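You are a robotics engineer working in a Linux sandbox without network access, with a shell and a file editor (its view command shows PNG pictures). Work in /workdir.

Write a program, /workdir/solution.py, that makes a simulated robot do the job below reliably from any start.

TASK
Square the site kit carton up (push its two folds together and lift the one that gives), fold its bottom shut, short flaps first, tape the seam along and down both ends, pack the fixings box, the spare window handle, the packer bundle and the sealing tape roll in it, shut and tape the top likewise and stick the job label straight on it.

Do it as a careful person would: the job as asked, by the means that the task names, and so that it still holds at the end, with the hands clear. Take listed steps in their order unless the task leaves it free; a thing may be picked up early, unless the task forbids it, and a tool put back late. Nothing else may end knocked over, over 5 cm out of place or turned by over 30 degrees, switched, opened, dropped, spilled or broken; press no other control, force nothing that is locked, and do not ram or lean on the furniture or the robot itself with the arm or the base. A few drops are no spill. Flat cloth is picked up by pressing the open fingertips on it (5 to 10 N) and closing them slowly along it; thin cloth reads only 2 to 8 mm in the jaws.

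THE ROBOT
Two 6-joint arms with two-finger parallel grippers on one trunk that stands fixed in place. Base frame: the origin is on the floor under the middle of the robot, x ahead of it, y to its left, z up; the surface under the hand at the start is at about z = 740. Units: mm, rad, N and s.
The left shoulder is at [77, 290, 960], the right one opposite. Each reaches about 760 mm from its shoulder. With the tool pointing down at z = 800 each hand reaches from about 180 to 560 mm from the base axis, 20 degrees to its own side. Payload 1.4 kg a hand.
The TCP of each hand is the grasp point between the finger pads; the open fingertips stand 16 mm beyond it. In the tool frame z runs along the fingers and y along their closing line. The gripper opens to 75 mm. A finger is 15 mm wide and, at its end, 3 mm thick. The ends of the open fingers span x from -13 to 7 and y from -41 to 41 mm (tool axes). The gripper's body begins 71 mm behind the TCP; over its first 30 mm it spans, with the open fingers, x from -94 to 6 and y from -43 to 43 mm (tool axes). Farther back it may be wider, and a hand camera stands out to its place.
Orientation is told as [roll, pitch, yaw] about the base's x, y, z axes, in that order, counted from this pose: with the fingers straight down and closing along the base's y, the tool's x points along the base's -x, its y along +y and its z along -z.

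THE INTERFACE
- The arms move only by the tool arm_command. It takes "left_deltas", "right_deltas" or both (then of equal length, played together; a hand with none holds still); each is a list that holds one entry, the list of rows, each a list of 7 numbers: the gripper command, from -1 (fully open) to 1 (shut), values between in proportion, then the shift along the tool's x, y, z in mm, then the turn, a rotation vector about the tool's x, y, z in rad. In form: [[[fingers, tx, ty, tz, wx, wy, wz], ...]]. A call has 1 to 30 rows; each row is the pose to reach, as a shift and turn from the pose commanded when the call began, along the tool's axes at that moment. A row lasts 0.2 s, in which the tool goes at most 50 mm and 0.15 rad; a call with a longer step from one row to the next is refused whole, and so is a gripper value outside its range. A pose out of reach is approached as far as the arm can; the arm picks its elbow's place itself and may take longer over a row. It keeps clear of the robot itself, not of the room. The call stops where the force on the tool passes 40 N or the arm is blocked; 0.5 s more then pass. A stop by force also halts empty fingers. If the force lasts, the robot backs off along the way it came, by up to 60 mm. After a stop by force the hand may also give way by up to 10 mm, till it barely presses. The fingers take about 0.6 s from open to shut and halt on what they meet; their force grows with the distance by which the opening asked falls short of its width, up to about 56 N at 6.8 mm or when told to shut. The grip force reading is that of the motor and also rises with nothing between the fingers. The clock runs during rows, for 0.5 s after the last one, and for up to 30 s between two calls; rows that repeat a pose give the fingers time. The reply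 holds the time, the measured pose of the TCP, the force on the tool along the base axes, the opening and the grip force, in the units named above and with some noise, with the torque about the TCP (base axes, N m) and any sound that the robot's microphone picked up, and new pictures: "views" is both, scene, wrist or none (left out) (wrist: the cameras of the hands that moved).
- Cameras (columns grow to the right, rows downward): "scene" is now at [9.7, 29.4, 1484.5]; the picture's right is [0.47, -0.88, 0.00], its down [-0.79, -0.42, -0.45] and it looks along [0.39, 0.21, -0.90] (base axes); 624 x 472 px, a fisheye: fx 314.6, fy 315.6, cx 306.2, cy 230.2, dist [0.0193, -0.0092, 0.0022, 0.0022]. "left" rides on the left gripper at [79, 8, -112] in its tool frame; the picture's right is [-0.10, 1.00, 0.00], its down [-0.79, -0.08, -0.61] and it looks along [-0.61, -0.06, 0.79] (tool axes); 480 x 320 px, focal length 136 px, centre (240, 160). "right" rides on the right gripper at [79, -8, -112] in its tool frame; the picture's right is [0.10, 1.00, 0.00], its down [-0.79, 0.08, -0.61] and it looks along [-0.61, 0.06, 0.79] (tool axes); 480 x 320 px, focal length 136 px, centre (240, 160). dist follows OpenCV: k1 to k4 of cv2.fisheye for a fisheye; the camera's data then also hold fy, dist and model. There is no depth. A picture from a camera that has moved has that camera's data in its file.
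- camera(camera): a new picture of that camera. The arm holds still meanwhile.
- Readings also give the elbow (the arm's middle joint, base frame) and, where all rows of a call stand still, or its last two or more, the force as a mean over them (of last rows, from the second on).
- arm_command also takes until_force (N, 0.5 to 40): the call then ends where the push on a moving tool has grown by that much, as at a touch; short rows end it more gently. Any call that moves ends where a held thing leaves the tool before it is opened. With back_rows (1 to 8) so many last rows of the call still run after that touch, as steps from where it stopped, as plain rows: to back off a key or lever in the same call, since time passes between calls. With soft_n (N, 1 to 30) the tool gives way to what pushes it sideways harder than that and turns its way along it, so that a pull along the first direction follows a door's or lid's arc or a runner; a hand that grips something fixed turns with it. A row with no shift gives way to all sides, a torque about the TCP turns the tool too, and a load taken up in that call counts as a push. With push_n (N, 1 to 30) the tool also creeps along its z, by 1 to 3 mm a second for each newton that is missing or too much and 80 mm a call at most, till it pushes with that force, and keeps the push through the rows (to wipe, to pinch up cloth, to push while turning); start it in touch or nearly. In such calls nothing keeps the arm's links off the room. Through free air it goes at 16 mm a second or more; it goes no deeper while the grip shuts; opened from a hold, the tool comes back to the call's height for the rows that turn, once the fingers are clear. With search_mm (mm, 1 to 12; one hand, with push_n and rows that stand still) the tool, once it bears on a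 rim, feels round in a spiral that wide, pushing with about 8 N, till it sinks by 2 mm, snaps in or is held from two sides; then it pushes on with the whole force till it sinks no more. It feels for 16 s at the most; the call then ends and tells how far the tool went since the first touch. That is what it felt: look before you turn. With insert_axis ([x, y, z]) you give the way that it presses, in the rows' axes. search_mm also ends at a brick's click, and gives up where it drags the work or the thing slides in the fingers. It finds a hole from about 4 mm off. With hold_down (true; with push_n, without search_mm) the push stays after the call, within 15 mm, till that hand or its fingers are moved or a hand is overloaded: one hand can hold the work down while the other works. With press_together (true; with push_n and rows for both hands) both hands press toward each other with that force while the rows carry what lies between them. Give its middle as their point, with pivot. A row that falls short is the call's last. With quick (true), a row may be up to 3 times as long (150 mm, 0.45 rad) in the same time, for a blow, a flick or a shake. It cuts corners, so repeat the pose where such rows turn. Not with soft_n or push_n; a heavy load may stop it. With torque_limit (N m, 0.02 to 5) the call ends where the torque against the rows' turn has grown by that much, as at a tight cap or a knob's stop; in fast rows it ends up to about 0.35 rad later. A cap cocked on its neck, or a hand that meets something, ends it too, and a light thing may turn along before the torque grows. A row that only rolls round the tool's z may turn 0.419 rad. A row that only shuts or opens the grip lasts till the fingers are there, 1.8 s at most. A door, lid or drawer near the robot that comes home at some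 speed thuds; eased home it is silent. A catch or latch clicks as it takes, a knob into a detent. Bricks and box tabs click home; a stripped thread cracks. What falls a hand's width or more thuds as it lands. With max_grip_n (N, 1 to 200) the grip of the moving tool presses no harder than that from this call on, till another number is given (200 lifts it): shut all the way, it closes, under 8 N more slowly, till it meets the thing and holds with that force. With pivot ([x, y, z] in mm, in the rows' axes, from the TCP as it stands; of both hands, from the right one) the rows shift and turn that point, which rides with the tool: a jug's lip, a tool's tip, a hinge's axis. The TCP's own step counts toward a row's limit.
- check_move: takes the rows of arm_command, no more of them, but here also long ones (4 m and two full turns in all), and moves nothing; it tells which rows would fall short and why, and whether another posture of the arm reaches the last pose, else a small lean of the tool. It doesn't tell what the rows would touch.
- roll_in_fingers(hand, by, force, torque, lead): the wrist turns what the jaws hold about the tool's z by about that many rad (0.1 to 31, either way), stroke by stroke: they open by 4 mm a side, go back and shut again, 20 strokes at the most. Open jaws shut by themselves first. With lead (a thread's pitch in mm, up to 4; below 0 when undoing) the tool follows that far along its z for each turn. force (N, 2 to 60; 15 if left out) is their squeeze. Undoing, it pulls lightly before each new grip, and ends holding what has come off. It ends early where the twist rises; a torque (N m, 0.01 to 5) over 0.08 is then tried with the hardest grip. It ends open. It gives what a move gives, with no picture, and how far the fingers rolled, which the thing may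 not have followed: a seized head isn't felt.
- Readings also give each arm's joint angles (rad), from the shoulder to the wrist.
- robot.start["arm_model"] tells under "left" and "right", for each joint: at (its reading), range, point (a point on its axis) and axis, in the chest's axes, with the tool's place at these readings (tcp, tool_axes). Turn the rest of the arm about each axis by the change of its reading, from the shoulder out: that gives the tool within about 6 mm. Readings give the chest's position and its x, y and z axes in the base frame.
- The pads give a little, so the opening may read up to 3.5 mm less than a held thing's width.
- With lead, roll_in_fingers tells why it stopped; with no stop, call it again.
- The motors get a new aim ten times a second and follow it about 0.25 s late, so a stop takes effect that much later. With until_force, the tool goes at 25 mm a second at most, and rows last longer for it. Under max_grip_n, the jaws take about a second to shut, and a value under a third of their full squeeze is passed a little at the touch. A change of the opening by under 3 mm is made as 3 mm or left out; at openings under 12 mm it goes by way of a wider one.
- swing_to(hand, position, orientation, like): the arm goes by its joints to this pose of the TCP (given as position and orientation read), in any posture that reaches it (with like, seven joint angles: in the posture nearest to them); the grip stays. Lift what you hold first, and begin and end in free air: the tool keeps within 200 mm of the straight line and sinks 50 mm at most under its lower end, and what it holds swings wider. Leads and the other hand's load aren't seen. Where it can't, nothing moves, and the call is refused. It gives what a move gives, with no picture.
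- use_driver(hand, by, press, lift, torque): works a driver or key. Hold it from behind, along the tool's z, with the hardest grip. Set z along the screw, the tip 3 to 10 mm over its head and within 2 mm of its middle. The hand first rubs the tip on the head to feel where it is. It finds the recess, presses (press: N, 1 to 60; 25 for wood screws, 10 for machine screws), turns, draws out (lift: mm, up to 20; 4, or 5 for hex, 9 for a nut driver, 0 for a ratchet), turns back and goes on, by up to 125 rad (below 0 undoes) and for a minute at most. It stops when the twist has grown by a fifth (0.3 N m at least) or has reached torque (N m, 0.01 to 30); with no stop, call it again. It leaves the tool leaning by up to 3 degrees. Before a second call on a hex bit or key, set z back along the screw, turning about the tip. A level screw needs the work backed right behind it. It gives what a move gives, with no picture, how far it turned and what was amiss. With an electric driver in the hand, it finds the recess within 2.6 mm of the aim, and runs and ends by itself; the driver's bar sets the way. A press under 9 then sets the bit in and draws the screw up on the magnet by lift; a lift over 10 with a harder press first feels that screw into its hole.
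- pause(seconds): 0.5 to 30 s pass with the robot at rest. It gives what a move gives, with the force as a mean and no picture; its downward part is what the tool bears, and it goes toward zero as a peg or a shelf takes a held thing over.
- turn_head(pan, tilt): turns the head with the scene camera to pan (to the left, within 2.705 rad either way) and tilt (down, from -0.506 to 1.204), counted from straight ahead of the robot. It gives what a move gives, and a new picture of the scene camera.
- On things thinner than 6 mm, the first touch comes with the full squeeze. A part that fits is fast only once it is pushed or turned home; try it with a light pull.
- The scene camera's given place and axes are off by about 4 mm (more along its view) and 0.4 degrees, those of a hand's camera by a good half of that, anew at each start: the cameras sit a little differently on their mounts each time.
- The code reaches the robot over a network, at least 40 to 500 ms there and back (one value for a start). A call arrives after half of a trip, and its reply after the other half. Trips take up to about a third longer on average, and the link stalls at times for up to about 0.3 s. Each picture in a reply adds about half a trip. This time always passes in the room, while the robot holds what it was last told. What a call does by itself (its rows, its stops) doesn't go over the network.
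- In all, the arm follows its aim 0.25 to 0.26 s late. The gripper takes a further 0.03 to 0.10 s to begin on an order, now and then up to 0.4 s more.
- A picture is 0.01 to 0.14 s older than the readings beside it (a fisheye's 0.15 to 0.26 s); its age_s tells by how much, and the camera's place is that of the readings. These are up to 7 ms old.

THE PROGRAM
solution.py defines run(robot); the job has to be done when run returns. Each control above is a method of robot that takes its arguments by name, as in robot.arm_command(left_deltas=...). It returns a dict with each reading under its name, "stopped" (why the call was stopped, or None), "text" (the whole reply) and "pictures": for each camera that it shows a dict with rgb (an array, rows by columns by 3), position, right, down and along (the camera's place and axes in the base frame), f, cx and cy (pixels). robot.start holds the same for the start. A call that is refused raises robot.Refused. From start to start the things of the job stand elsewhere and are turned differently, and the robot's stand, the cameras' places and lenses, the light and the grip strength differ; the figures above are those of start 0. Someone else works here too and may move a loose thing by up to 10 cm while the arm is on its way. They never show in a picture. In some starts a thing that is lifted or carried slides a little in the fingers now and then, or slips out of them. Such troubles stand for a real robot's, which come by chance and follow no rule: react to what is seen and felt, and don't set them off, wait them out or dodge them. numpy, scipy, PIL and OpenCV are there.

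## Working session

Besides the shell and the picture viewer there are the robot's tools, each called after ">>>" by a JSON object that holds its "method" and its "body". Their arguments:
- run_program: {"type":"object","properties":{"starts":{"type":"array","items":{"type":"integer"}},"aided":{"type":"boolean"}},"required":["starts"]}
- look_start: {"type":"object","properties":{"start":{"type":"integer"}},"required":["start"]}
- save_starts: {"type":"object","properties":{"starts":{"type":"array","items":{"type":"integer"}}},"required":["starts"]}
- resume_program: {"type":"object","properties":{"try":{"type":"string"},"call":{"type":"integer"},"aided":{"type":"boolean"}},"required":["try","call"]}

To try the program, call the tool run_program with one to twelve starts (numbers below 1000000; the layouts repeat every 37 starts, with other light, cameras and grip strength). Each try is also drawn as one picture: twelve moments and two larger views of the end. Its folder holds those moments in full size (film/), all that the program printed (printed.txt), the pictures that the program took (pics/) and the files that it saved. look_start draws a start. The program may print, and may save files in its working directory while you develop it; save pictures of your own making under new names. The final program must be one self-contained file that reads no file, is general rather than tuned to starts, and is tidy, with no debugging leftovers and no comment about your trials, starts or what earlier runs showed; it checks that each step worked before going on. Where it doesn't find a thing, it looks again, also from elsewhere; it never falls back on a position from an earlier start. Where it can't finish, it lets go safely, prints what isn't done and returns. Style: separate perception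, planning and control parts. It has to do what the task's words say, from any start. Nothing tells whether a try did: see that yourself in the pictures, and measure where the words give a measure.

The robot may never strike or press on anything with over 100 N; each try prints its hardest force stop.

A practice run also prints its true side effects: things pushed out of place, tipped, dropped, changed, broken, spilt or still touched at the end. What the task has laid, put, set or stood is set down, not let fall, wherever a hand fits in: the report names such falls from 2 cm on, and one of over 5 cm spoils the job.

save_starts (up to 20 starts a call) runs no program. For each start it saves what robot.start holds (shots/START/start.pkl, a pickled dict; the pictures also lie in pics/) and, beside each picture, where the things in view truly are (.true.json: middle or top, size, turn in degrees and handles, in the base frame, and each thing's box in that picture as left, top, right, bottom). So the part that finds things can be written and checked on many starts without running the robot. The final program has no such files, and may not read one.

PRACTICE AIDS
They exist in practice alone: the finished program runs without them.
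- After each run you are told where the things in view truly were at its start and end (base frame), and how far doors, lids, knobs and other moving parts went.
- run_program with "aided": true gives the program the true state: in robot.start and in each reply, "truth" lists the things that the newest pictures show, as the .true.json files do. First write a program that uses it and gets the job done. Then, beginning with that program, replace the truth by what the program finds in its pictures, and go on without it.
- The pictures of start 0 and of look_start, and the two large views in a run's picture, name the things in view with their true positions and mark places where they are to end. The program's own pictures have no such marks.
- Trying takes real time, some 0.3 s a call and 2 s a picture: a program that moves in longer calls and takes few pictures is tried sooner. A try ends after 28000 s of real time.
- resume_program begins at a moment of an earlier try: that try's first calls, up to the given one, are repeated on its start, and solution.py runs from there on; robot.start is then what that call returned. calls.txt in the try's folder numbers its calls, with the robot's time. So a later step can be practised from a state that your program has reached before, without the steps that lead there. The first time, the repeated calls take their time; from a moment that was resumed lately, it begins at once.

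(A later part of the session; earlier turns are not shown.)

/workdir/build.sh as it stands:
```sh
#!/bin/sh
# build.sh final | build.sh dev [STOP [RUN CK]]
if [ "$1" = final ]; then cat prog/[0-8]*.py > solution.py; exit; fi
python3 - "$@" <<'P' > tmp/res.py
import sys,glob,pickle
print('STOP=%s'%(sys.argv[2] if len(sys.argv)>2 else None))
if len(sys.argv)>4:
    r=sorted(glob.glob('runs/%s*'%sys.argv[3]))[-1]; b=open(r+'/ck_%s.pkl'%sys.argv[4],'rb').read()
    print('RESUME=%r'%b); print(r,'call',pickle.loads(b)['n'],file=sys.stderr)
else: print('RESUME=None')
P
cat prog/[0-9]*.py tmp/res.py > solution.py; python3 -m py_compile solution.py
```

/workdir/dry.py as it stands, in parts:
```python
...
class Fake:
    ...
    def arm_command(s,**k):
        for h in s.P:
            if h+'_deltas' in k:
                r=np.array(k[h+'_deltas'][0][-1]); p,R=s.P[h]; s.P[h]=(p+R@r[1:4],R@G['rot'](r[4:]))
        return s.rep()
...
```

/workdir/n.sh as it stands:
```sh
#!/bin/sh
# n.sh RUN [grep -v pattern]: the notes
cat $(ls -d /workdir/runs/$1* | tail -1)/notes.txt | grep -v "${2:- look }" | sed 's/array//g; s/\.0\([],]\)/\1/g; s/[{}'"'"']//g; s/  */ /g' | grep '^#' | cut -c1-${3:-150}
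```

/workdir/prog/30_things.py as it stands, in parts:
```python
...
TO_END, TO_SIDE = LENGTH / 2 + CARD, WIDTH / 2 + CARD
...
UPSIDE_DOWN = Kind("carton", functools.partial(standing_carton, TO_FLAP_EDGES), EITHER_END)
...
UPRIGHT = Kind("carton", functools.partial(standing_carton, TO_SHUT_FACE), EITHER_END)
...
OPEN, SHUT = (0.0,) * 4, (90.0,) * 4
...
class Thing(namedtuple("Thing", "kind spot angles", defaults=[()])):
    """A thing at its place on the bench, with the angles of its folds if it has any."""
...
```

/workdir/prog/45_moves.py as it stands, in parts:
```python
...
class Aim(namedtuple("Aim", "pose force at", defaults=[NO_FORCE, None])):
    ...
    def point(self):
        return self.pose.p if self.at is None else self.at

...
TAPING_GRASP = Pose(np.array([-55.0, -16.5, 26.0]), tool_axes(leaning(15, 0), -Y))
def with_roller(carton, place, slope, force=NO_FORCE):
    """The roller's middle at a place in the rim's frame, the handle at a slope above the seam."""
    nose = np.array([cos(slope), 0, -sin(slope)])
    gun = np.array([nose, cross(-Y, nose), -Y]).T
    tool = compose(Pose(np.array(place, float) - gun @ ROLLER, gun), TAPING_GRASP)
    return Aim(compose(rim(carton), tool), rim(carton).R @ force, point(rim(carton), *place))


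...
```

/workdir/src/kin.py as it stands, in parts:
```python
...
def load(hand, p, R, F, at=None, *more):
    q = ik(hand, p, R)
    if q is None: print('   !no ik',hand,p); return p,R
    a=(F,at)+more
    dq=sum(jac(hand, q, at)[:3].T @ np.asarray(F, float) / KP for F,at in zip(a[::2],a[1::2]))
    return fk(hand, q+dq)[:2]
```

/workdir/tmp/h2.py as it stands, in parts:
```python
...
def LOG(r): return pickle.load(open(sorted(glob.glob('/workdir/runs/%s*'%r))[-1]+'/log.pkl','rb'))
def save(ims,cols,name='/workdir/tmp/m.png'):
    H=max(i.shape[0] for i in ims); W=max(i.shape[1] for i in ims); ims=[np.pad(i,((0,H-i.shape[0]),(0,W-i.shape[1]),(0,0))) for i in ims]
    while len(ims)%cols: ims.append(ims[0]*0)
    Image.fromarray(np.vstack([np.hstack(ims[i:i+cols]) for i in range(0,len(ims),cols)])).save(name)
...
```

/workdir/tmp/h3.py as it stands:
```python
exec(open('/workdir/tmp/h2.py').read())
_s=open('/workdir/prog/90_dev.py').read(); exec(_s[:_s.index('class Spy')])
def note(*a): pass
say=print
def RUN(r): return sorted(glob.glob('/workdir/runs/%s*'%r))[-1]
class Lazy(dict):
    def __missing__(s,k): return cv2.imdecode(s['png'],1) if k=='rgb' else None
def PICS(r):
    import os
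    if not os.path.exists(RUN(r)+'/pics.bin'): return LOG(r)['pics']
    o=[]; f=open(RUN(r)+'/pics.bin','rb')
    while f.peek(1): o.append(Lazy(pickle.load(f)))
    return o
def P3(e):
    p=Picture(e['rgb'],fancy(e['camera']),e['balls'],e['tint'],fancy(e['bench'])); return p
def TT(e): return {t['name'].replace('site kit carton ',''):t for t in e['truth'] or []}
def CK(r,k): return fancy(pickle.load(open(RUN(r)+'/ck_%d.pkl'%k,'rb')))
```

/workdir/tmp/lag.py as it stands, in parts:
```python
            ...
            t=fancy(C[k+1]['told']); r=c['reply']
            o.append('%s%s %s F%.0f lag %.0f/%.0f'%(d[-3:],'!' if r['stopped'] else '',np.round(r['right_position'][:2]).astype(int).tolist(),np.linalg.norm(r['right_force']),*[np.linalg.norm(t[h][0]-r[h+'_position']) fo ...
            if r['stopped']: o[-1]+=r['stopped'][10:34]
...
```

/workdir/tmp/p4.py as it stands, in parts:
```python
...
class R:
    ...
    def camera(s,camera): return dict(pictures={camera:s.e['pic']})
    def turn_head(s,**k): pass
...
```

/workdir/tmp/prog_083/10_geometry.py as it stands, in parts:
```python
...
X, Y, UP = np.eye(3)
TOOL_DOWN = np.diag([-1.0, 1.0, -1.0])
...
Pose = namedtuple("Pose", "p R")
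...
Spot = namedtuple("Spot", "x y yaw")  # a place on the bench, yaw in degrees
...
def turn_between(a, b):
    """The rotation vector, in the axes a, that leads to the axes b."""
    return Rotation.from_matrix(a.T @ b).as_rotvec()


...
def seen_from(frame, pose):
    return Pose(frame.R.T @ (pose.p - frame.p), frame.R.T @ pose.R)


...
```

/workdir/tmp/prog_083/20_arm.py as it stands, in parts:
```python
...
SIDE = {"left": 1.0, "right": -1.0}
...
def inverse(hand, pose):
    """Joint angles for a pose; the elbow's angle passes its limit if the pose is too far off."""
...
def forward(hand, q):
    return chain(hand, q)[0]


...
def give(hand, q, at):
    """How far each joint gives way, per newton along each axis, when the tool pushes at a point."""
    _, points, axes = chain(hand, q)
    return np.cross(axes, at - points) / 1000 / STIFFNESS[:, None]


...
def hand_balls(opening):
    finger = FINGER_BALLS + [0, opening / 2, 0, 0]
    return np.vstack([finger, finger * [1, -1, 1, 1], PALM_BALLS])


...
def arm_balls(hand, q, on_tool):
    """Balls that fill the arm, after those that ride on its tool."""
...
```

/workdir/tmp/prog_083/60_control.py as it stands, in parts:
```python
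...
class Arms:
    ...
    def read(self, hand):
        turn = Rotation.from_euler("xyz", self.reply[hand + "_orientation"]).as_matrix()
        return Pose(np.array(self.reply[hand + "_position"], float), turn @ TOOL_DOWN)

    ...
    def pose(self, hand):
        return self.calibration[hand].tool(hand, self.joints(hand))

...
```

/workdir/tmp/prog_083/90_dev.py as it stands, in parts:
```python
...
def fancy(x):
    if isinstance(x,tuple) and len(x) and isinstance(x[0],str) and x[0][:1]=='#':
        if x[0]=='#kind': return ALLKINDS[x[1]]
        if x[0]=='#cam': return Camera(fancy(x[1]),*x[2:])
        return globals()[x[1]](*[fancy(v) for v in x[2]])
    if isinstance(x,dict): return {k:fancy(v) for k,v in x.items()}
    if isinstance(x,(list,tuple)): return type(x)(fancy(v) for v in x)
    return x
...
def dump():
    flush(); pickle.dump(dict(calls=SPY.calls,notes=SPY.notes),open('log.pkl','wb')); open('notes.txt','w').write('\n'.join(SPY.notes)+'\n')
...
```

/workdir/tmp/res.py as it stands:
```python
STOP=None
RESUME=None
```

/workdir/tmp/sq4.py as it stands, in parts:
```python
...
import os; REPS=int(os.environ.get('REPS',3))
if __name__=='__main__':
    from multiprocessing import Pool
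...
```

```bash
cd /workdir && cat > tmp/q.py <<'EOF'
exec(open('/workdir/tmp/h3.py').read())
# q.py RUN hand n1,n2.. : joints, elbow, margins, distance between the arms
h=sys.argv[2]; ns=[int(a) for a in sys.argv[3].split(',')]
for c in LOG(sys.argv[1])['calls']:
    if c['n'] in ns and c['name']!='camera':
        r=c['reply']; B={}
        for g in SIDE:
            R=Rotation.from_euler('xyz',r[g+'_orientation']).as_matrix()@TOOL_DOWN
            B[g]=arm_balls(g,inverse(g,Pose(np.array(r[g+'_position'],float),R)),hand_balls(r[g+'_opening']))
        t=fancy(c['told'])[h] if c['told'] else None
        a,b=B['left'],B['right']; d=np.linalg.norm(a[:,None,:3]-b[None,:,:3],axis=2)-a[:,None,3]-b[None,:,3]; i=np.unravel_index(d.argmin(),d.shape)
        print(c['n'],'p',np.round(r[h+'_position']),'q',np.round(r[h+'_joint angles'],2).tolist(),'elbow',np.round(r[h+'_elbow']),'F',np.round(r[h+'_force']),'T',np.round(r[h+'_torque'],2).tolist(),'arms %.0f'%d.min(),i,'lowest %.0f'%(B[h][:,2]-B[h][:,3]).min(),str(r.get('stopped'))[:60],c['stack'][3:6])
EOF
python3 tmp/q.py 084_start411 right 708,709,711,715,727; python3 tmp/q.py 084_start411 left 708,709,711,715,727;  ./n.sh 084_start415 " look " 130 | awk -F'[# ]' '$2>=965 && $2<=992'; python3 tmp/q.py 084_start415 right 988,989,990,991,1083,1143,1231
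```

```text
708 p [ 484. -202. 1076.] q [-0.12, 0.22, 0.0, 1.6, 0.63, 0.3, -0.9] elbow [ 137. -309. 1218.] F [ 1.  0. -4.] T [0.0, 0.1, -0.05] arms 150 (np.int64(38), np.int64(0)) lowest 966 None ['find_carton:2483', 'run_the_gun_over:2906', 'tape:2893']
709 p [ 482. -197. 1029.] q [-0.11, 0.22, 0.0, 1.8, 0.38, 0.3, -0.87] elbow [ 138. -309. 1218.] F [-1. -2. -1.] T [-0.08, 0.3, 0.02] arms 123 (np.int64(19), np.int64(0)) lowest 952 None ['go:2463', 'go:3124', 'feel:2471']
711 p [ 478. -201. 1027.] q [-0.13, 0.21, 0.0, 1.85, 0.34, 0.27, -0.88] elbow [ 134. -309. 1218.] F [ 1. -4.  2.] T [-0.16, 0.36, 0.02] arms 123 (np.int64(19), np.int64(0)) lowest 947 None ['go:2463', 'go:3124', 'feel:2471']
715 p [ 472. -184. 1028.] q [-0.08, 0.15, 0.0, 1.96, 0.11, 0.29, -0.77] elbow [ 120. -305. 1221.] F [-2. -5.  5.] T [-0.38, 0.4, 0.03] arms 109 (np.int64(19), np.int64(0)) lowest 946 None ['feel:2081', 'feel:2472', 'find_carton:2485']
727 p [ 486. -122. 1029.] q [0.09, 0.18, 0.0, 1.98, -0.14, 0.45, -0.57] elbow [ 127. -294. 1220.] F [-2. -3.  3.] T [-0.45, 0.28, -0.02] arms 85 (np.int64(24), np.int64(0)) lowest 948 None ['feel:2081', 'feel:2472', 'find_carton:2485']
708 p [406. -43. 861.] q [0.86, 0.49, 0.0, 1.84, 0.12, 1.92, 0.45] elbow [ 154.  190. 1193.] F [-1.  0. 17.] T [-0.11, 0.01, -0.01] arms 150 (np.int64(38), np.int64(0)) lowest 848 None ['find_carton:2483', 'run_the_gun_over:2906', 'tape:2893']
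709 p [406. -43. 861.] q [0.86, 0.49, 0.0, 1.84, 0.12, 1.92, 0.45] elbow [ 154.  190. 1193.] F [-1.  0. 17.] T [-0.07, 0.02, -0.05] arms 123 (np.int64(19), np.int64(0)) lowest 848 None ['go:2463', 'go:3124', 'feel:2471']
711 p [406. -43. 861.] q [0.86, 0.49, 0.0, 1.84, 0.12, 1.92, 0.45] elbow [ 154.  190. 1193.] F [-2.  0. 17.] T [-0.08, 0.01, 0.0] arms 123 (np.int64(19), np.int64(0)) lowest 848 None ['go:2463', 'go:3124', 'feel:2471']
715 p [406. -43. 861.] q [0.86, 0.49, 0.0, 1.84, 0.12, 1.92, 0.45] elbow [ 154.  190. 1193.] F [-1.  1. 16.] T [-0.08, 0.0, 0.06] arms 109 (np.int64(19), np.int64(0)) lowest 848 None ['feel:2081', 'feel:2472', 'find_carton:2485']
727 p [406. -43. 861.] q [0.86, 0.49, 0.0, 1.84, 0.12, 1.92, 0.45] elbow [ 154.  190. 1193.] F [-1.  0. 18.] T [-0.07, -0.01, 0.05] arms 85 (np.int64(24), np.int64(0)) lowest 848 None ['feel:2081', 'feel:2472', 'find_carton:2485']
#967 felt [-0. -0. -1.] 10.84
#968 tape [85. 0. 15. 85.] [0. 0. 0.] miss [ -3.2 -4.6 -13.6] F [-0.3 -2.3 0.5] 
#969 tape [150.5 0. 15. 85. ] [0. 0. 0.] miss [-5.9 -3.5 6.5] F [ 0.1 -0.3 -2. ] 
#972 tape [150.5 0. -60. 88. ] [0. 0. 0.] miss [ 0.2 -1.2 -2.3] F [-0.3 0. -1.2] 
#978 felt [-1. -0. -0.] -4.19
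#979 tape [125.5 0. -60. 88. ] [-2. -0. -0.] miss [-1.6 -1.3 0.5] F [-2.5 -0.8 -0.3] 
#981 tape [125.5 0. -60. 88. ] [-4.5 -0. -0. ] miss [-5. -0.2 2.5] F [-4.7 -0.3 -0.8] rip
#982 tape [125.5 0. -60. 88. ] [-7. -0. -0.] miss [-8.5 0.8 2.5] F [-6.8 -0.2 -1.2] 
#983 tape [125.5 0. -50. 88. ] [-7. -0. -0.] miss [-9.1 0. -6.2] F [-6.9 -1.3 -0.4] 
#984 tape [125.5 0. -40. 88. ] [-7. -0. -0.] miss [ -9.1 -1.9 -10.5] F [-7. -1.9 0.8] 
#985 tape [125.5 0. -32. 88. ] [-7. -0. -0.] miss [-9. -1.9 -6.7] F [-7. -1.9 0.7] rip
#986 tape [125.5 0. -25. 88. ] [-7. -0. -0.] miss [-8.4 -1.8 -4.2] F [-7. -1.6 0.7] 
#988 tape [125.5 0. -20. 88. ] [-7. -0. -0.] miss [-8.8 -1.7 -1.8] F [-7. -1.3 0.7] rip
#989 tape [125.5 0. -20. 88. ] [-3. -0. -0.] miss [-4.3 -2.7 3.7] F [-3.3 -0.2 -0. ] 
#990 tape [125.5 0. -20. 88. ] [-0. -0. -0.] miss [-0.3 1.3 6.5] F [-0.5 -0.1 -0.5] 
#991 TROUBLE stopped in row 5 (right hand): the arm was blocked; the commanded pose is now the measured one
988 p [ 545.   65. 1040.] q [0.47, 0.59, 0.0, 1.38, -0.09, 0.82, -0.26] elbow [ 209. -224. 1179.] F [ 9. -1. -5.] T [-0.48, -1.24, -0.04] arms 126 (np.int64(38), np.int64(8)) lowest 959 None ['go:2463', 'go:3124', 'up_the_far_end:2499']
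989 p [ 546.   63. 1046.] q [0.47, 0.58, 0.0, 1.36, -0.08, 0.83, -0.26] elbow [ 208. -225. 1180.] F [ 2. -1. -6.] T [-0.2, -0.49, -0.05] arms 128 (np.int64(38), np.int64(8)) lowest 959 None ['go:2463', 'go:3124', 'lean:2479']
990 p [ 548.   64. 1049.] q [0.47, 0.58, 0.0, 1.36, -0.09, 0.83, -0.26] elbow [ 208. -225. 1180.] F [ 1.  0. -4.] T [-0.09, 0.01, 0.03] arms 129 (np.int64(38), np.int64(8)) lowest 959 None ['go:2463', 'go:3124', 'lean:2479']
991 p [ 545.   62. 1055.] q [0.48, 0.57, 0.0, 1.34, -0.02, 0.86, -0.29] elbow [ 204. -226. 1183.] F [ 0. -1. -1.] T [0.02, -0.09, 0.06] arms 127 (np.int64(38), np.int64(8)) lowest 960 stopped in row 5 (right hand): the arm was blocked; the comm ['go:2463', 'go:3124', 'over_the_far_edge:2514']
1083 p [ 547.   59. 1052.] q [0.47, 0.58, 0.0, 1.33, -0.01, 0.84, -0.29] elbow [ 207. -226. 1181.] F [ 1.  0. -2.] T [0.03, -0.03, 0.01] arms 127 (np.int64(38), np.int64(8)) lowest 959 stopped in row 5 (right hand): the arm was blocked; the comm ['go:2463', 'go:3124', 'over_the_far_edge:2514']
1143 p [ 470.   40. 1053.] q [0.52, 0.25, 0.0, 1.93, -0.47, 0.89, -0.31] elbow [ 135. -258. 1216.] F [-3. -5.  0.] T [-0.58, 0.16, 0.01] arms 77 (np.int64(38), np.int64(1)) lowest 963 None ['feel:2081', 'feel:2472', 'find_carton:2485']
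1231 p [ 549.   60. 1052.] q [0.47, 0.58, 0.0, 1.32, 0.0, 0.84, -0.29] elbow [ 208. -226. 1180.] F [ 0. -1. -2.] T [0.02, -0.07, 0.01] arms 127 (np.int64(38), np.int64(8)) lowest 959 stopped in row 5 (right hand): the arm was blocked; the comm ['go:2463', 'go:3124', 'over_the_far_edge:2514']
```

```bash
cd /workdir && cat > tmp/b1.py <<'EOF'
exec(open('/workdir/tmp/h3.py').read())
np.set_printoptions(precision=2)
for run,ns in (('084_start415',(989,990,991,992,1082,1083)),('084_start419',(177,178)),('083_start403',(160,161))):
  for c in LOG(run)['calls']:
    if c['n'] in ns:
        r=c['reply']
        for h in SIDE:
            t=fancy(c['told'])[h]; print(run[-3:],c['n'],h[0],'told before',t.p.round(),inverse(h,t),'now',np.round(r[h+'_position']),np.delete(r[h+'_joint angles'],2),np.round(r[h+'_force']),r['clock'],c['stack'][2:4] if h=='left' else '')
EOF
python3 tmp/b1.py | cut -c1-230; sed -n 1,75p prog/20_arm.py; ./n.sh 084_start415 " look " 130 | awk -F'[# ]' '$2>=1120 && $2<=1143'
```

```text
415 989 l told before [323. 165. 787.] [0.52 0.26 2.38 0.16 1.69 0.14] now [398. 126. 847.] [ 0.52  0.18  2.32 -0.04  1.71  0.14] [-2.  2. 18.] 2196.7 ['settle:2067', 'go:2463']
415 989 r told before [ 487.   91. 1070.] [ 0.52  0.54  1.36 -0.02  0.66 -0.1 ] now [ 546.   63. 1046.] [ 0.47  0.58  1.36 -0.08  0.83 -0.27] [ 2. -1. -6.] 2196.7 
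415 990 l told before [323. 165. 787.] [0.52 0.26 2.38 0.16 1.69 0.14] now [398. 126. 847.] [ 0.52  0.18  2.32 -0.04  1.71  0.14] [-1.  2. 19.] 2198.7 ['settle:2067', 'go:2463']
415 990 r told before [ 522.   81. 1091.] [ 0.49  0.53  1.34 -0.1   0.75 -0.2 ] now [ 548.   64. 1049.] [ 0.47  0.58  1.36 -0.09  0.83 -0.26] [ 1.  0. -4.] 2198.7 
415 991 l told before [323. 165. 787.] [0.52 0.26 2.38 0.16 1.69 0.14] now [411. 120. 860.] [ 0.52  0.16  2.32 -0.1   1.72  0.14] [-0.  1.  4.] 2200.8 ['settle:2067', 'go:2463']
415 991 r told before [ 547.   71. 1107.] [ 0.48  0.54  1.33 -0.18  0.81 -0.27] now [ 545.   62. 1055.] [ 0.48  0.57  1.33 -0.02  0.85 -0.29] [ 0. -1. -1.] 2200.8 
415 992 l told before [411. 120. 860.] [ 0.52  0.16  2.32 -0.1   1.72  0.14] now [412. 120. 861.] [ 0.52  0.16  2.31 -0.1   1.72  0.14] [0. 1. 4.] 2203.1 ['relax:2095', 'withdraw:2771']
415 992 r told before [ 545.   62. 1055.] [ 0.48  0.57  1.34 -0.02  0.86 -0.29] now [ 547.   65. 1066.] [ 0.48  0.56  1.33 -0.06  0.84 -0.28] [-0.  0. -5.] 2203.1 
415 1082 l told before [326. 163. 787.] [0.52 0.27 2.37 0.16 1.69 0.13] now [399. 126. 848.] [ 0.52  0.18  2.31 -0.02  1.71  0.13] [-2.  1. 18.] 2362.3 ['settle:2067', 'go:2463']
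415 1082 r told before [ 526.   76. 1088.] [ 0.48  0.54  1.34 -0.1   0.73 -0.2 ] now [ 552.   60. 1050.] [ 0.46  0.59  1.35 -0.09  0.82 -0.27] [-1. -1. -4.] 2362.3 
415 1083 l told before [326. 163. 787.] [0.52 0.27 2.37 0.16 1.69 0.13] now [412. 120. 860.] [ 0.52  0.17  2.3  -0.08  1.71  0.14] [-1.  0.  4.] 2364.4 ['settle:2067', 'go:2463']
415 1083 r told before [ 551.   68. 1105.] [ 0.47  0.55  1.32 -0.17  0.8  -0.27] now [ 547.   59. 1052.] [ 0.47  0.58  1.33 -0.01  0.84 -0.29] [ 1.  0. -2.] 2364.4 
419 177 l told before [386. -92. 744.] [0.73 0.9  1.66 0.06 1.34 0.95] now [ 396. -129.  762.] [0.77 0.94 1.53 0.08 1.33 0.97] [-3.  7.  2.] 376.1 ['follow:2207', 'follow:3115']
419 177 r told before [ 466. -502.  746.] [-0.48  1.26  0.79  1.22  1.34 -0.73] now [ 466. -486.  758.] [-0.45  1.13  0.98  1.11  1.35 -0.69] [ 4. -7.  3.] 376.1 
419 178 l told before [ 399. -142.  764.] [0.78 0.95 1.5  0.05 1.33 0.99] now [ 394. -127.  761.] [0.77 0.93 1.54 0.08 1.33 0.97] [ 0.  0. -0.] 380.5 ['follow:2207', 'follow:3115']
419 178 r told before [ 455. -457.  754.] [-0.42  1.15  0.99  1.17  1.29 -0.67] now [ 474. -493.  762.] [-0.45  1.16  0.9   1.14  1.37 -0.71] [ 0.  0. -1.] 380.5 
403 160 l told before [ 515. -152.  690.] [ 0.85  1.44  0.78  0.35  1.58 -1.47] now [ 455. -174.  759.] [ 0.96  1.07  1.42 -0.15  1.63 -1.48] [ 4. -4.  5.] 369.4 ['follow:2189', 'follow:3090']
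403 160 r told before [ 453. -427.  743.] [-0.21  0.76  1.78  0.5   1.56 -1.44] now [ 512. -434.  768.] [-0.19  0.83  1.54  0.58  1.59 -1.45] [-3. -1.  6.] 369.4 
403 161 l told before [ 411. -139.  694.] [ 0.98  1.11  1.47 -0.01  1.58 -1.46] now [ 447. -177.  766.] [ 0.99  1.05  1.48 -0.21  1.67 -1.48] [-0. -0. -0.] 371.6 ['follow:2189', 'follow:3090']
403 161 r told before [ 492. -420.  740.] [-0.18  0.88  1.56  0.6   1.56 -1.45] now [ 514. -435.  770.] [-0.18  0.83  1.54  0.57  1.61 -1.45] [-0.  0.  0.] 371.6 
# --------------------------------------------------------------------------------------
# Model of the robot
# --------------------------------------------------------------------------------------

SIDE = {"left": 1.0, "right": -1.0}
OTHER = {"left": "right", "right": "left"}
LIMITS = np.array([[-2.583, 3.019], [-1.536, 2.059], [0.45, 3.054],
                   [-1.536, 1.536], [0.035, 3.107], [-2.059, 2.059]])
STIFFNESS = np.array([80.0, 80.0, 80.0, 10.0, 10.0, 10.0])  # N m per rad
UPPER_ARM, FOREARM, ELBOW_OFFSET, WRIST_LINK = 264.0, 245.0, 60.0, 74.0
WRIST_TO_TCP = np.array([44.0, 0.0, 166.3])
FINGERTIP = np.array([-3.0, 0.0, 16.0])
WIDE_OPEN = 75.0
FRICTION = np.array([10.0, 22.0, 20.0, 18.0, 14.0, 10.0])  # the joints' dead bands, in mrad


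def shoulder(hand):
    return np.array([60.0, 300.0 * SIDE[hand], 960.0])


def inverse(hand, pose):
    """Joint angles for a pose; the elbow's angle passes its limit if the pose is too far off."""
    x, z = pose.R[:, 0], pose.R[:, 2]
    wrist = pose.p - pose.R @ WRIST_TO_TCP - shoulder(hand)
    swing = math.atan2(wrist[1], wrist[0])
    out = np.array([math.cos(swing), math.sin(swing), 0.0])
    aside = math.asin(max(-1.0, min(1.0, z[1] * out[0] - z[0] * out[1])))
    pitch = math.atan2(-z[2], z @ out)
    if pitch < -2:
        pitch += 2 * math.pi
    r = math.hypot(wrist[0], wrist[1]) - 20.0 - WRIST_LINK * math.cos(pitch)
    h = wrist[2] + WRIST_LINK * math.sin(pitch)
    a, b = UPPER_ARM, math.hypot(FOREARM, ELBOW_OFFSET)
    d = min(max(math.hypot(r, h), 20.0), a + b - 0.01)
    lift = math.atan2(r, h) - math.acos((a * a + d * d - b * b) / (2 * a * d))
    elbow = (math.pi - math.acos((a * a + b * b - d * d) / (2 * a * b))
             + math.atan2(ELBOW_OFFSET, FOREARM))
    flex = pitch - (lift + elbow - math.pi / 2)
    elbow -= max(0.0, math.hypot(r, h) - d) / 200
    unrolled = -math.sin(pitch) * out - math.cos(pitch) * UP
    roll = math.atan2(cross(unrolled, x) @ z, unrolled @ x)
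    s = SIDE[hand]
    return np.array([-s * swing, lift, elbow, flex, math.pi / 2 + s * aside, -s * roll])


def chain(hand, q):
    """The tool's pose, and a point on and the direction of each joint's axis."""
    s = SIDE[hand]
    out = np.array([math.cos(q[0]), -s * math.sin(q[0]), 0.0])
    across = np.array([-out[1], out[0], 0.0])

    def way(pitch):
        return math.cos(pitch) * out - math.sin(pitch) * UP

    fore = q[1] + q[2] - math.pi / 2
    pitch, aside, roll = fore + q[3], s * (q[4] - math.pi / 2), -s * q[5]
    root = shoulder(hand) + 20.0 * out
    elbow = root + UPPER_ARM * way(q[1] - math.pi / 2)
    flexor = elbow + FOREARM * way(fore) + ELBOW_OFFSET * way(fore - math.pi / 2)
    wrist = flexor + WRIST_LINK * way(pitch)
    z = math.cos(aside) * way(pitch) + math.sin(aside) * across
    unrolled = way(pitch + math.pi / 2)
    x = math.cos(roll) * unrolled + math.sin(roll) * cross(z, unrolled)
    R = np.array([x, cross(z, x), z]).T
    points = np.array([shoulder(hand), root, elbow, flexor, wrist, wrist])
    axes = np.array([-s * UP, across, across, across, -s * unrolled, -s * z])
    return Pose(wrist + R @ WRIST_TO_TCP, R), points, axes


def resting(hand):
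    return Pose(np.array([130.0, 570.0 * SIDE[hand], 1010.0]), about_z(75 * SIDE[hand]) @ TOOL_DOWN)


def forward(hand, q):
    return chain(hand, q)[0]
#1121 follow left: [-15, 10, -10]
#1122 find carton 0 [422.6 115.8 -18.2] [90. 90. 90. 89.9] 1.00 0.99 107 -1
#1122 slid [-0.1 1.3 0.2]
#1127 tape [ 80. -132.5 -40. 85. ] [0. 0. 0.] miss [ 9.7 5.5 12.7] F [ 0.1 2.7 -5.2] 
#1143 TROUBLE the right hand feels nothing where it should
```

```bash
cd /workdir; cat > tmp/b2.py <<'EOF'
exec(open('/workdir/tmp/h3.py').read())
rows=[]
for f in sorted(glob.glob('/workdir/runs/08[1-4]*/log.pkl')):
    C=[c for c in pickle.load(open(f,'rb'))['calls']]
    for a,b in zip(C,C[1:]):
        if a['name']!='arm_command' or a['reply'].get('stopped'): continue
        for h in SIDE:
            t0,t1=a['told'][h][2],b['told'][h][2]
            mv=np.linalg.norm(np.array(t0[0])-t1[0])
            if mv<1: continue
            lag=np.array(t1[0])-a['reply'][h+'_position']; F=np.array(a['reply'][h+'_force'])
            R=Rotation.from_euler('xyz',a['reply'][h+'_orientation']).as_matrix()@TOOL_DOWN
            rows.append((np.linalg.norm(lag),np.linalg.norm(F),mv,np.linalg.norm(turn_between(R,np.array(t1[1]))),f.split('/')[-2][-7:],a['n'],h[0],[s.split(':')[0] for s in a['stack'][3:7]]))
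pickle.dump(rows,open('/workdir/tmp/lags.pkl','wb'))
for lo in range(0,26,2):
    s=sorted([r for r in rows if lo<=r[1]<lo+2],key=lambda r:-r[0])
    print('F',lo,len(s),' '.join('%.0f(F%.1f mv%.0f %s)'%(r[0],r[1],r[2],r[7][-2][:8]) for r in s[:5]))
EOF
python3 tmp/b2.py; grep -h "blocked" runs/0[678]*/notes.txt | cut -c1-70 | wc -l
```

```text
F 0 10579 38(F1.8 mv18 bend_fla) 35(F1.3 mv11 bend_fla) 35(F2.0 mv17 attempt) 34(F1.9 mv4 find_car) 32(F1.9 mv4 find_car)
F 2 10782 58(F3.7 mv8 find_car) 57(F3.9 mv27 over_the) 57(F3.9 mv450 tape) 57(F4.0 mv3 over_the) 55(F3.8 mv395 tape)
F 4 7069 79(F5.9 mv80 move_thi) 78(F5.5 mv2 move_thi) 77(F5.6 mv1 move_thi) 77(F5.5 mv292 tape) 70(F5.8 mv14 move_thi)
F 6 3578 86(F7.5 mv104 move_thi) 82(F7.4 mv54 move_thi) 81(F7.9 mv2 move_thi) 81(F7.0 mv11 move_thi) 81(F7.4 mv88 move_thi)
F 8 2092 89(F9.2 mv11 bend_fla) 87(F9.9 mv10 bend_fla) 87(F9.8 mv9 bend_fla) 86(F9.0 mv3 bend_fla) 86(F9.6 mv8 bend_fla)
F 10 459 91(F11.4 mv4 bend_fla) 89(F10.3 mv9 bend_fla) 89(F10.5 mv11 bend_fla) 88(F10.7 mv4 bend_fla) 88(F10.4 mv5 bend_fla)
F 12 200 109(F13.8 mv175 run_the_) 100(F12.6 mv168 run_the_) 100(F13.2 mv168 run_the_) 99(F13.2 mv72 open_up) 99(F13.7 mv172 run_the_)
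F 14 138 110(F15.8 mv175 run_the_) 110(F15.7 mv12 run_the_) 109(F15.2 mv12 run_the_) 108(F15.4 mv12 run_the_) 108(F14.4 mv84 open_up)
F 16 161 116(F17.8 mv6 run_the_) 116(F17.6 mv11 run_the_) 116(F17.5 mv11 run_the_) 115(F17.2 mv11 run_the_) 115(F16.2 mv6 run_the_)
F 18 110 115(F18.6 mv11 run_the_) 115(F18.7 mv11 run_the_) 112(F18.3 mv11 run_the_) 112(F19.2 mv11 run_the_) 111(F18.4 mv11 run_the_)
F 20 19 128(F20.1 mv22 open_up) 110(F20.5 mv6 run_the_) 104(F20.4 mv6 run_the_) 104(F20.1 mv6 run_the_) 103(F20.3 mv6 run_the_)
F 22 9 102(F22.3 mv6 run_the_) 101(F22.1 mv6 run_the_) 86(F23.6 mv166 run_the_) 73(F23.6 mv6 bend_fla) 49(F23.7 mv25 open_up)
F 24 4 86(F25.8 mv166 run_the_) 74(F24.3 mv6 bend_fla) 73(F24.7 mv6 bend_fla) 24(F24.4 mv180 pack)
14
```

```bash
cd /workdir && cat > tmp/b3.py <<'EOF'
exec(open('/workdir/tmp/h3.py').read())
def sagl(carton,x=TO_END+16,z=19,slope=86,F=0):
    aim=with_roller(carton,(x,0,z),slope); q=inverse('right',aim.pose)
    mid=seen_from(TAPING_GRASP,Pose(np.array([15.,0,15]),np.eye(3))).p
    b=give('right',q,point(aim.pose,*mid))@(5.3*UP)+give('right',q,aim.point)@(F*UP)
    return np.linalg.norm(forward('right',q+b).p-aim.pose.p)
if __name__=='__main__':
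  o=[]
  for f in sorted(glob.glob('/workdir/runs/08[1-4]*/log.pkl')):
    C=pickle.load(open(f,'rb'))['calls']
    for a,b in zip(C,C[1:]):
        if a['name']=='arm_command' and any(s.startswith('over_the_far') for s in a['stack']) and not any(s.startswith('over_the_far') for s in C[C.index(a)-1]['stack']):
            lag=np.linalg.norm(np.array(b['told']['right'][2][0])-a['reply']['right_position']); F=np.linalg.norm(a['reply']['right_force'])
            o.append((round(lag-4*F),round(lag),round(F,1),f.split('/')[-2][-3:],[int(v) for v in a['reply']['right_position']]))
  print(sorted(o)[::-1][:12], len(o), np.median([x[0] for x in o]))
  for kind in (UPRIGHT,UPSIDE_DOWN):
    for yaw in (-14,-24,-30):
      for x in (390,420,450):
        print(kind is UPRIGHT,yaw,x,' '.join('%d:%.0f/%.0f'%(y,sagl(Thing(kind,Spot(x,y,yaw),SHUT)),sagl(Thing(kind,Spot(x,y,yaw),SHUT),F=2)) for y in (-160,-80,-40,40,80,100,120)))
EOF
python3 tmp/b3.py
```

```text
Traceback (most recent call last):
  File "/workdir/tmp/b3.py", line 12, in <module>
    if a['name']=='arm_command' and any(s.startswith('over_the_far') for s in a['stack']) and not any(s.startswith('over_the_far') for s in C[C.index(a)-1]['stack']):
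                                                                                                                                              ~~~~~~~^^^
ValueError: The truth value of an array with more than one element is ambiguous. Use a.any() or a.all()
```

```bash
cd /workdir && sed -i "s/for a,b in zip(C,C\[1:\]):/for z,a,b in zip(C,C[1:],C[2:]):/; s/C\[C.index(a)-1\]/z/" tmp/b3.py && python3 tmp/b3.py
```

```text
[(45, 65, np.float64(5.2), '325', [560, 119, 1054]), (42, 66, np.float64(5.8), '382', [566, 77, 1032]), (41, 63, np.float64(5.4), '436', [569, 53, 1050]), (38, 63, np.float64(6.1), '419', [567, 60, 1038]), (37, 64, np.float64(6.7), '308', [565, 70, 1038]), (37, 63, np.float64(6.6), '397', [554, 72, 1064]), (34, 60, np.float64(6.4), '406', [571, 108, 1051]), (32, 51, np.float64(4.9), '403', [587, -93, 1051]), (31, 51, np.float64(5.0), '402', [567, -84, 1045]), (30, 50, np.float64(4.9), '385', [589, -84, 1048]), (30, 49, np.float64(4.7), '353', [548, -50, 1054]), (29, 50, np.float64(5.2), '299', [542, -52, 1058])] 76 22.0
True -14 390 -160:34/45 -80:38/50 -40:41/55 40:49/65 80:53/71 100:55/73 120:57/76
True -14 420 -160:36/47 -80:40/53 -40:43/57 40:50/67 80:54/72 100:56/75 120:58/77
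True -14 450 -160:37/50 -80:42/55 -40:45/59 40:52/69 80:55/74 100:57/76 120:59/79
True -24 390 -160:35/46 -80:41/54 -40:45/59 40:53/70 80:56/75 100:58/78 120:60/81
True -24 420 -160:37/48 -80:43/56 -40:46/61 40:54/72 80:58/77 100:59/80 120:61/82
True -24 450 -160:39/51 -80:44/59 -40:48/63 40:55/74 80:59/79 100:61/81 120:62/84
True -30 390 -160:36/47 -80:43/57 -40:47/62 40:55/73 80:58/78 100:60/80 120:62/83
True -30 420 -160:38/50 -80:45/59 -40:48/64 40:56/74 80:59/79 100:61/82 120:63/84
True -30 450 -160:40/53 -80:46/61 -40:50/66 40:57/76 80:61/81 100:62/84 120:64/86
False -14 390 -160:33/44 -80:37/50 -40:41/54 40:48/64 80:52/69 100:54/72 120:56/75
False -14 420 -160:34/46 -80:39/52 -40:42/56 40:49/65 80:53/70 100:54/72 120:59/78
False -14 450 -160:56/68 -80:40/53 -40:43/57 40:55/72 80:74/93 100:87/107 120:102/122
False -24 390 -160:34/45 -80:40/53 -40:44/59 40:52/69 80:56/75 100:58/77 120:59/80
False -24 420 -160:36/48 -80:42/56 -40:46/60 40:53/71 80:57/76 100:58/78 120:60/81
False -24 450 -160:38/50 -80:44/58 -40:47/62 40:54/72 80:58/77 100:59/79 120:61/82
False -30 390 -160:35/47 -80:42/56 -40:46/61 40:54/72 80:58/77 100:59/80 120:61/82
False -30 420 -160:37/50 -80:44/58 -40:48/63 40:55/74 80:59/79 100:60/81 120:62/83
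False -30 450 -160:39/52 -80:46/61 -40:49/66 40:56/75 80:60/80 100:61/82 120:63/85
```

```bash
cd /workdir && cat > solution.py <<'EOF'
import numpy as np
from scipy.spatial.transform import Rotation
def run(robot):
    r=robot.start
    def R(r): return Rotation.from_euler('xyz',r['right_orientation']).as_matrix()@np.diag([-1.,1,-1])
    if r['right_position'][1]<-100:
        robot.turn_head(pan=-0.35,tilt=1.0); robot.camera(camera='right'); robot.camera(camera='left'); return
    for k in range(12):
        d=R(r).T@np.array([0.4,0,3.0])
        r=robot.arm_command(right_deltas=[[[1,*d.tolist(),0,0,0]]*2])
        print(k,r['right_position'],r['right_force'],r['stopped'],r.get('heard'))
        if r['stopped']: break
EOF
```

```text
(no output)
```

>>> {"method": "resume_program", "body": {"try": "084_start411", "call": 715}}

```text
start 411: the program ran to its end; ended at 1760 s after 3 calls; force stops 0; side effects: site carton back top is still touched; site carton front top is still touched; site gun is still touched; picture: runs/085_start411/film.png
truly, at the start (base frame, mm): fixings box middle [346.0, 26.0, 756.0], turned 19.0 degrees; site kit carton inside top [485.0, -124.0, 818.0], turned -83.0 degrees; spare window handle middle [453.0, 103.0, 749.0], turned -98.0 degrees; packer bundle middle [586.0, 239.0, 752.0], turned -13.0 degrees; sealing tape roll middle [355.0, 289.0, 750.0], turned 1.0 degrees; job label middle [600.0, 111.0, 815.0], turned -115.0 degrees; site kit carton front bottom flap middle [441.0, -130.0, 742.0], turned to 0.0 degrees (shut 90.0, open 0.0); site kit carton left bottom flap middle [441.0, -94.0, 748.0], turned to 0.0 degrees (shut 90.0, open 0.0); site kit carton back bottom flap middle [459.0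, -278.0, 751.0], turned to 0.0 degrees (shut 90.0, open 0.0); site kit carton left wall middle [523.0, -84.0, 748.0], turned to 2.0 degrees (shut 90.0, open 0.0); site kit carton back wall middle [545.0, -268.0, 751.0], turned to 178.0 degrees (shut 90.0, open 0.0); site kit carton left top flap middle [605.0, -75.0, 748.0], turned to 0.0 degrees (shut 90.0, open 0.0); site kit carton back top flap middle [631.0, -258.0, 751.0], turned to 0.0 degrees (shut 90.0, open 0.0); label feeder middle [624.0, 100.0, 777.0], turned -115.0 degrees; red tape gun middle [433.0, -556.0, 769.0], turned 12.0 degrees
truly, at the end (base frame, mm): site kit carton middle [405.0, -114.0, 790.0], turned 162.0 degrees; job label middle [600.0, 111.0, 815.0], turned -115.0 degrees; site kit carton back top flap middle [439.0, -4.0, 841.0], turned to 85.7 degrees (shut 90.0, open 0.0); site kit carton front top flap middle [416.0, -78.0, 838.0], turned to 90.3 degrees (shut 90.0, open 0.0); site kit carton right top flap middle [357.0, -18.0, 834.0], turned to 90.0 degrees (shut 90.0, open 0.0); red tape gun middle [495.0, -190.0, 988.0], turned 16.0 degrees; site kit carton back wall middle [450.0, 32.0, 790.0], turned to 90.6 degrees (shut 90.0, open 0.0); site kit carton right wall middle [321.0, -7.0, 790.0], turned to 89.4 degrees (shut 90.0, open 0.0); label feeder middle [624.0, 100.0, 777.0], turned -115.0 degrees; leaflet middle [819.0, -213.0, 873.0], turned -92.0 degrees
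truly, parts that move: site kit carton front bottom flap turns from 90 (shut) to 0 (open) degrees: 0 at the start, -2.4 to 90.3 on the way, 90 at the end; site kit carton left bottom flap turns from 90 (shut) to 0 (open) degrees: 0 at the start, 0 to 145 on the way, 89.7 at the end; site kit carton back bottom flap turns from 90 (shut) to 0 (open) degrees: 0 at the start, -10.1 to 90.2 on the way, 90 at the end; site kit carton left wall turns from 90 (shut) to 0 (open) degrees: 2 at the start, 2 to 135 on the way, 89.4 at the end; site kit carton back wall turns from 90 (shut) to 0 (open) degrees: 178 at the start, 45 to 178 on the way, 90.6 at the end; site kit carton left top flap turns from 90 (shut) to 0 (open) degrees: 0 at the start, -2 to 143.9 on the way, 90 at the end; site kit carton back top flap turns from 90 (shut) to 0 (open) degrees: 0 at the start, -0.4 to 85.7 on the way, 85.7 at the end; site kit carton front top flap turns from 90 (shut) to 0 (open) degrees: 90.3 at the start, 90.3 to 90.3 on the way, 90.3 at the end
```

>>> {"method": "resume_program", "body": {"try": "084_start415", "call": 990}}

```text
start 415: the program ran to its end; ended at 2203 s after 4 calls; force stops 0; side effects: site carton back top is still touched; site carton front top is still touched; site gun is still touched; site gun does not stay where it was left; picture: runs/086_start415/film.png
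truly, at the start (base frame, mm): site kit carton middle [397.0, -279.0, 742.0], turned -66.0 degrees; fixings box middle [409.0, -76.0, 756.0], turned -4.0 degrees; site kit carton inside top [359.0, -296.0, 818.0], turned -66.0 degrees; spare window handle middle [449.0, 60.0, 749.0], turned 95.0 degrees; packer bundle middle [594.0, 82.0, 752.0], turned -109.0 degrees; sealing tape roll middle [363.0, 79.0, 750.0], turned -78.0 degrees; job label middle [550.0, -71.0, 815.0], turned -103.0 degrees; site kit carton back bottom flap middle [379.0, -451.0, 751.0], turned to 0.0 degrees (shut 90.0, open 0.0); site kit carton front bottom flap middle [318.0, -314.0, 742.0], turned to 0.0 degrees (shut 90.0, open 0.0); site kit carton left bottom flap middle [308.0, -280.0, 748.0], turned to 0.0 degrees (shut 90.0, open 0.0); site kit carton back wall middle [458.0, -416.0, 751.0], turned to 178.0 degrees (shut 90.0, open 0.0); site kit carton left wall middle [383.0, -247.0, 748.0], turned to 2.0 degrees (shut 90.0, open 0.0); site kit carton back top flap middle [537.0, -382.0, 751.0], turned to 0.0 degrees (shut 90.0, open 0.0); site kit carton front top flap middle [477.0, -244.0, 742.0], turned to 0.0 degrees (shut 90.0, open 0.0); site kit carton left top flap middle [459.0, -214.0, 748.0], turned to 0.0 degrees (shut 90.0, open 0.0); red tape gun middle [501.0, -683.0, 769.0], turned 33.0 degrees
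truly, at the end (base frame, mm): site kit carton middle [396.0, 43.0, 790.0], turned 161.0 degrees; fixings box middle [408.0, 89.0, 763.0], turned -17.0 degrees; site kit carton inside top [421.0, 115.0, 748.0], turned 161.0 degrees; spare window handle middle [412.0, 147.0, 756.0], turned -17.0 degrees; packer bundle middle [478.0, 141.0, 759.0], turned 161.0 degrees; sealing tape roll middle [421.0, 91.0, 789.0], turned -99.0 degrees; job label middle [550.0, -71.0, 815.0], turned -103.0 degrees; site kit carton front top flap middle [408.0, 78.0, 848.0], turned to 75.3 degrees (shut 90.0, open 0.0); site kit carton back top flap middle [434.0, 153.0, 848.0], turned to 75.6 degrees (shut 90.0, open 0.0); site kit carton right top flap middle [351.0, 139.0, 832.0], turned to 93.6 degrees (shut 90.0, open 0.0); red tape gun middle [577.0, 51.0, 972.0], turned -48.0 degrees; site kit carton left top flap middle [490.0, 91.0, 835.0], turned to 88.8 degrees (shut 90.0, open 0.0); site kit carton back wall middle [446.0, 188.0, 790.0], turned to 90.0 degrees (shut 90.0, open 0.0); site kit carton right wall middle [315.0, 152.0, 790.0], turned to 90.0 degrees (shut 90.0, open 0.0); site kit carton left wall middle [527.0, 79.0, 790.0], turned to 90.0 degrees (shut 90.0, open 0.0); label feeder middle [575.0, -76.0, 777.0], turned -103.0 degrees
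truly, parts that move: site kit carton back bottom flap turns from 90 (shut) to 0 (open) degrees: 0 at the start, -11.1 to 90.4 on the way, 90 at the end; site kit carton front bottom flap turns from 90 (shut) to 0 (open) degrees: 0 at the start, 0 to 90.4 on the way, 90 at the end; site kit carton left bottom flap turns from 90 (shut) to 0 (open) degrees: 0 at the start, 0 to 148.7 on the way, 89.7 at the end; site kit carton back wall turns from 90 (shut) to 0 (open) degrees: 178 at the start, 45 to 178 on the way, 90 at the end; site kit carton left wall turns from 90 (shut) to 0 (open) degrees: 2 at the start, 2 to 135 on the way, 90 at the end; site kit carton back top flap turns from 90 (shut) to 0 (open) degrees: 0 at the start, -1.4 to 89.6 on the way, 75.6 at the end; site kit carton front top flap turns from 90 (shut) to 0 (open) degrees: 0 at the start, -0.7 to 90.3 on the way, 75.3 at the end; site kit carton left top flap turns from 90 (shut) to 0 (open) degrees: 0 at the start, 0 to 135.9 on the way, 88.8 at the end
0 [548.4, 63.9, 1049.5] [-0.2, 0.2, -4.8] None None
1 [548.6, 64.0, 1051.0] [0.6, 0.1, -5.5] None None
2 [548.9, 64.3, 1054.6] [-0.3, -0.3, -5.8] None None
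3 [551.8, 58.5, 1041.0] [1.4, -0.8, -3.5] stopped in row 2 (right hand): the arm was blocked; the commanded pose is now the measured one None
```

```bash
cd /workdir && ./build.sh dev >/dev/null; ls runs/085_start411/film runs/085_start411/pics; python3 - <<'EOF'
from PIL import Image
import glob,numpy as np
im=Image.open('/workdir/runs/085_start411/film.png'); print(im.size)
w,h=im.size
P=sorted(glob.glob('/workdir/runs/085_start411/pics/*.png')); print(P[-4:])
a=im.crop((0,int(h*0.52),w,h)); a.save('/workdir/tmp/m.png')
EOF
```

```text
runs/085_start411/film:
00_0s.png
01_67s.png
02_109s.png
03_175s.png
04_285s.png
05_459s.png
06_640s.png
07_881s.png
08_1090s.png
09_1347s.png
10_1579s.png
11_1760s.png

runs/085_start411/pics:
780_scene.json
780_scene.png
781_right.json
781_right.png
782_left.json
782_left.png
(1280, 1000)
['/workdir/runs/085_start411/pics/780_scene.png', '/workdir/runs/085_start411/pics/781_right.png', '/workdir/runs/085_start411/pics/782_left.png']
```

View /workdir/tmp/m.png

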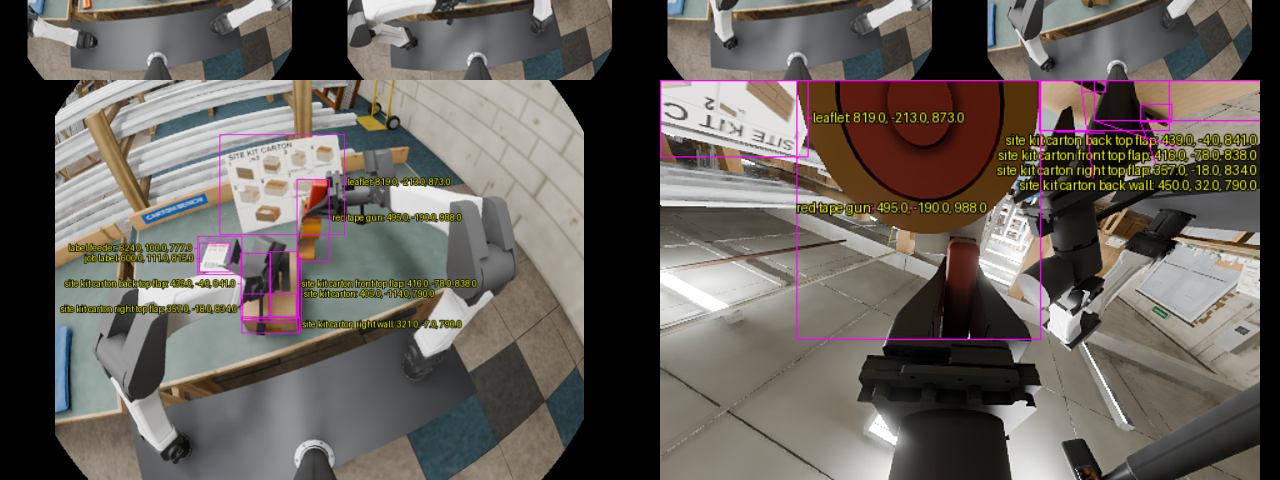

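```bash
cd /workdir && python3 - <<'EOF'
from PIL import Image
import numpy as np
a=Image.open('/workdir/runs/085_start411/pics/780_scene.png').convert('RGB').crop((170,100,370,320)).resize((800,880),Image.LANCZOS)
b=Image.open('/workdir/runs/085_start411/pics/782_left.png').convert('RGB').resize((720,480),Image.LANCZOS)
m=Image.new('RGB',(1520,880)); m.paste(a,(0,0)); m.paste(b,(800,0)); m.save('/workdir/tmp/m.png')
EOF
```

```text
(no output)
```

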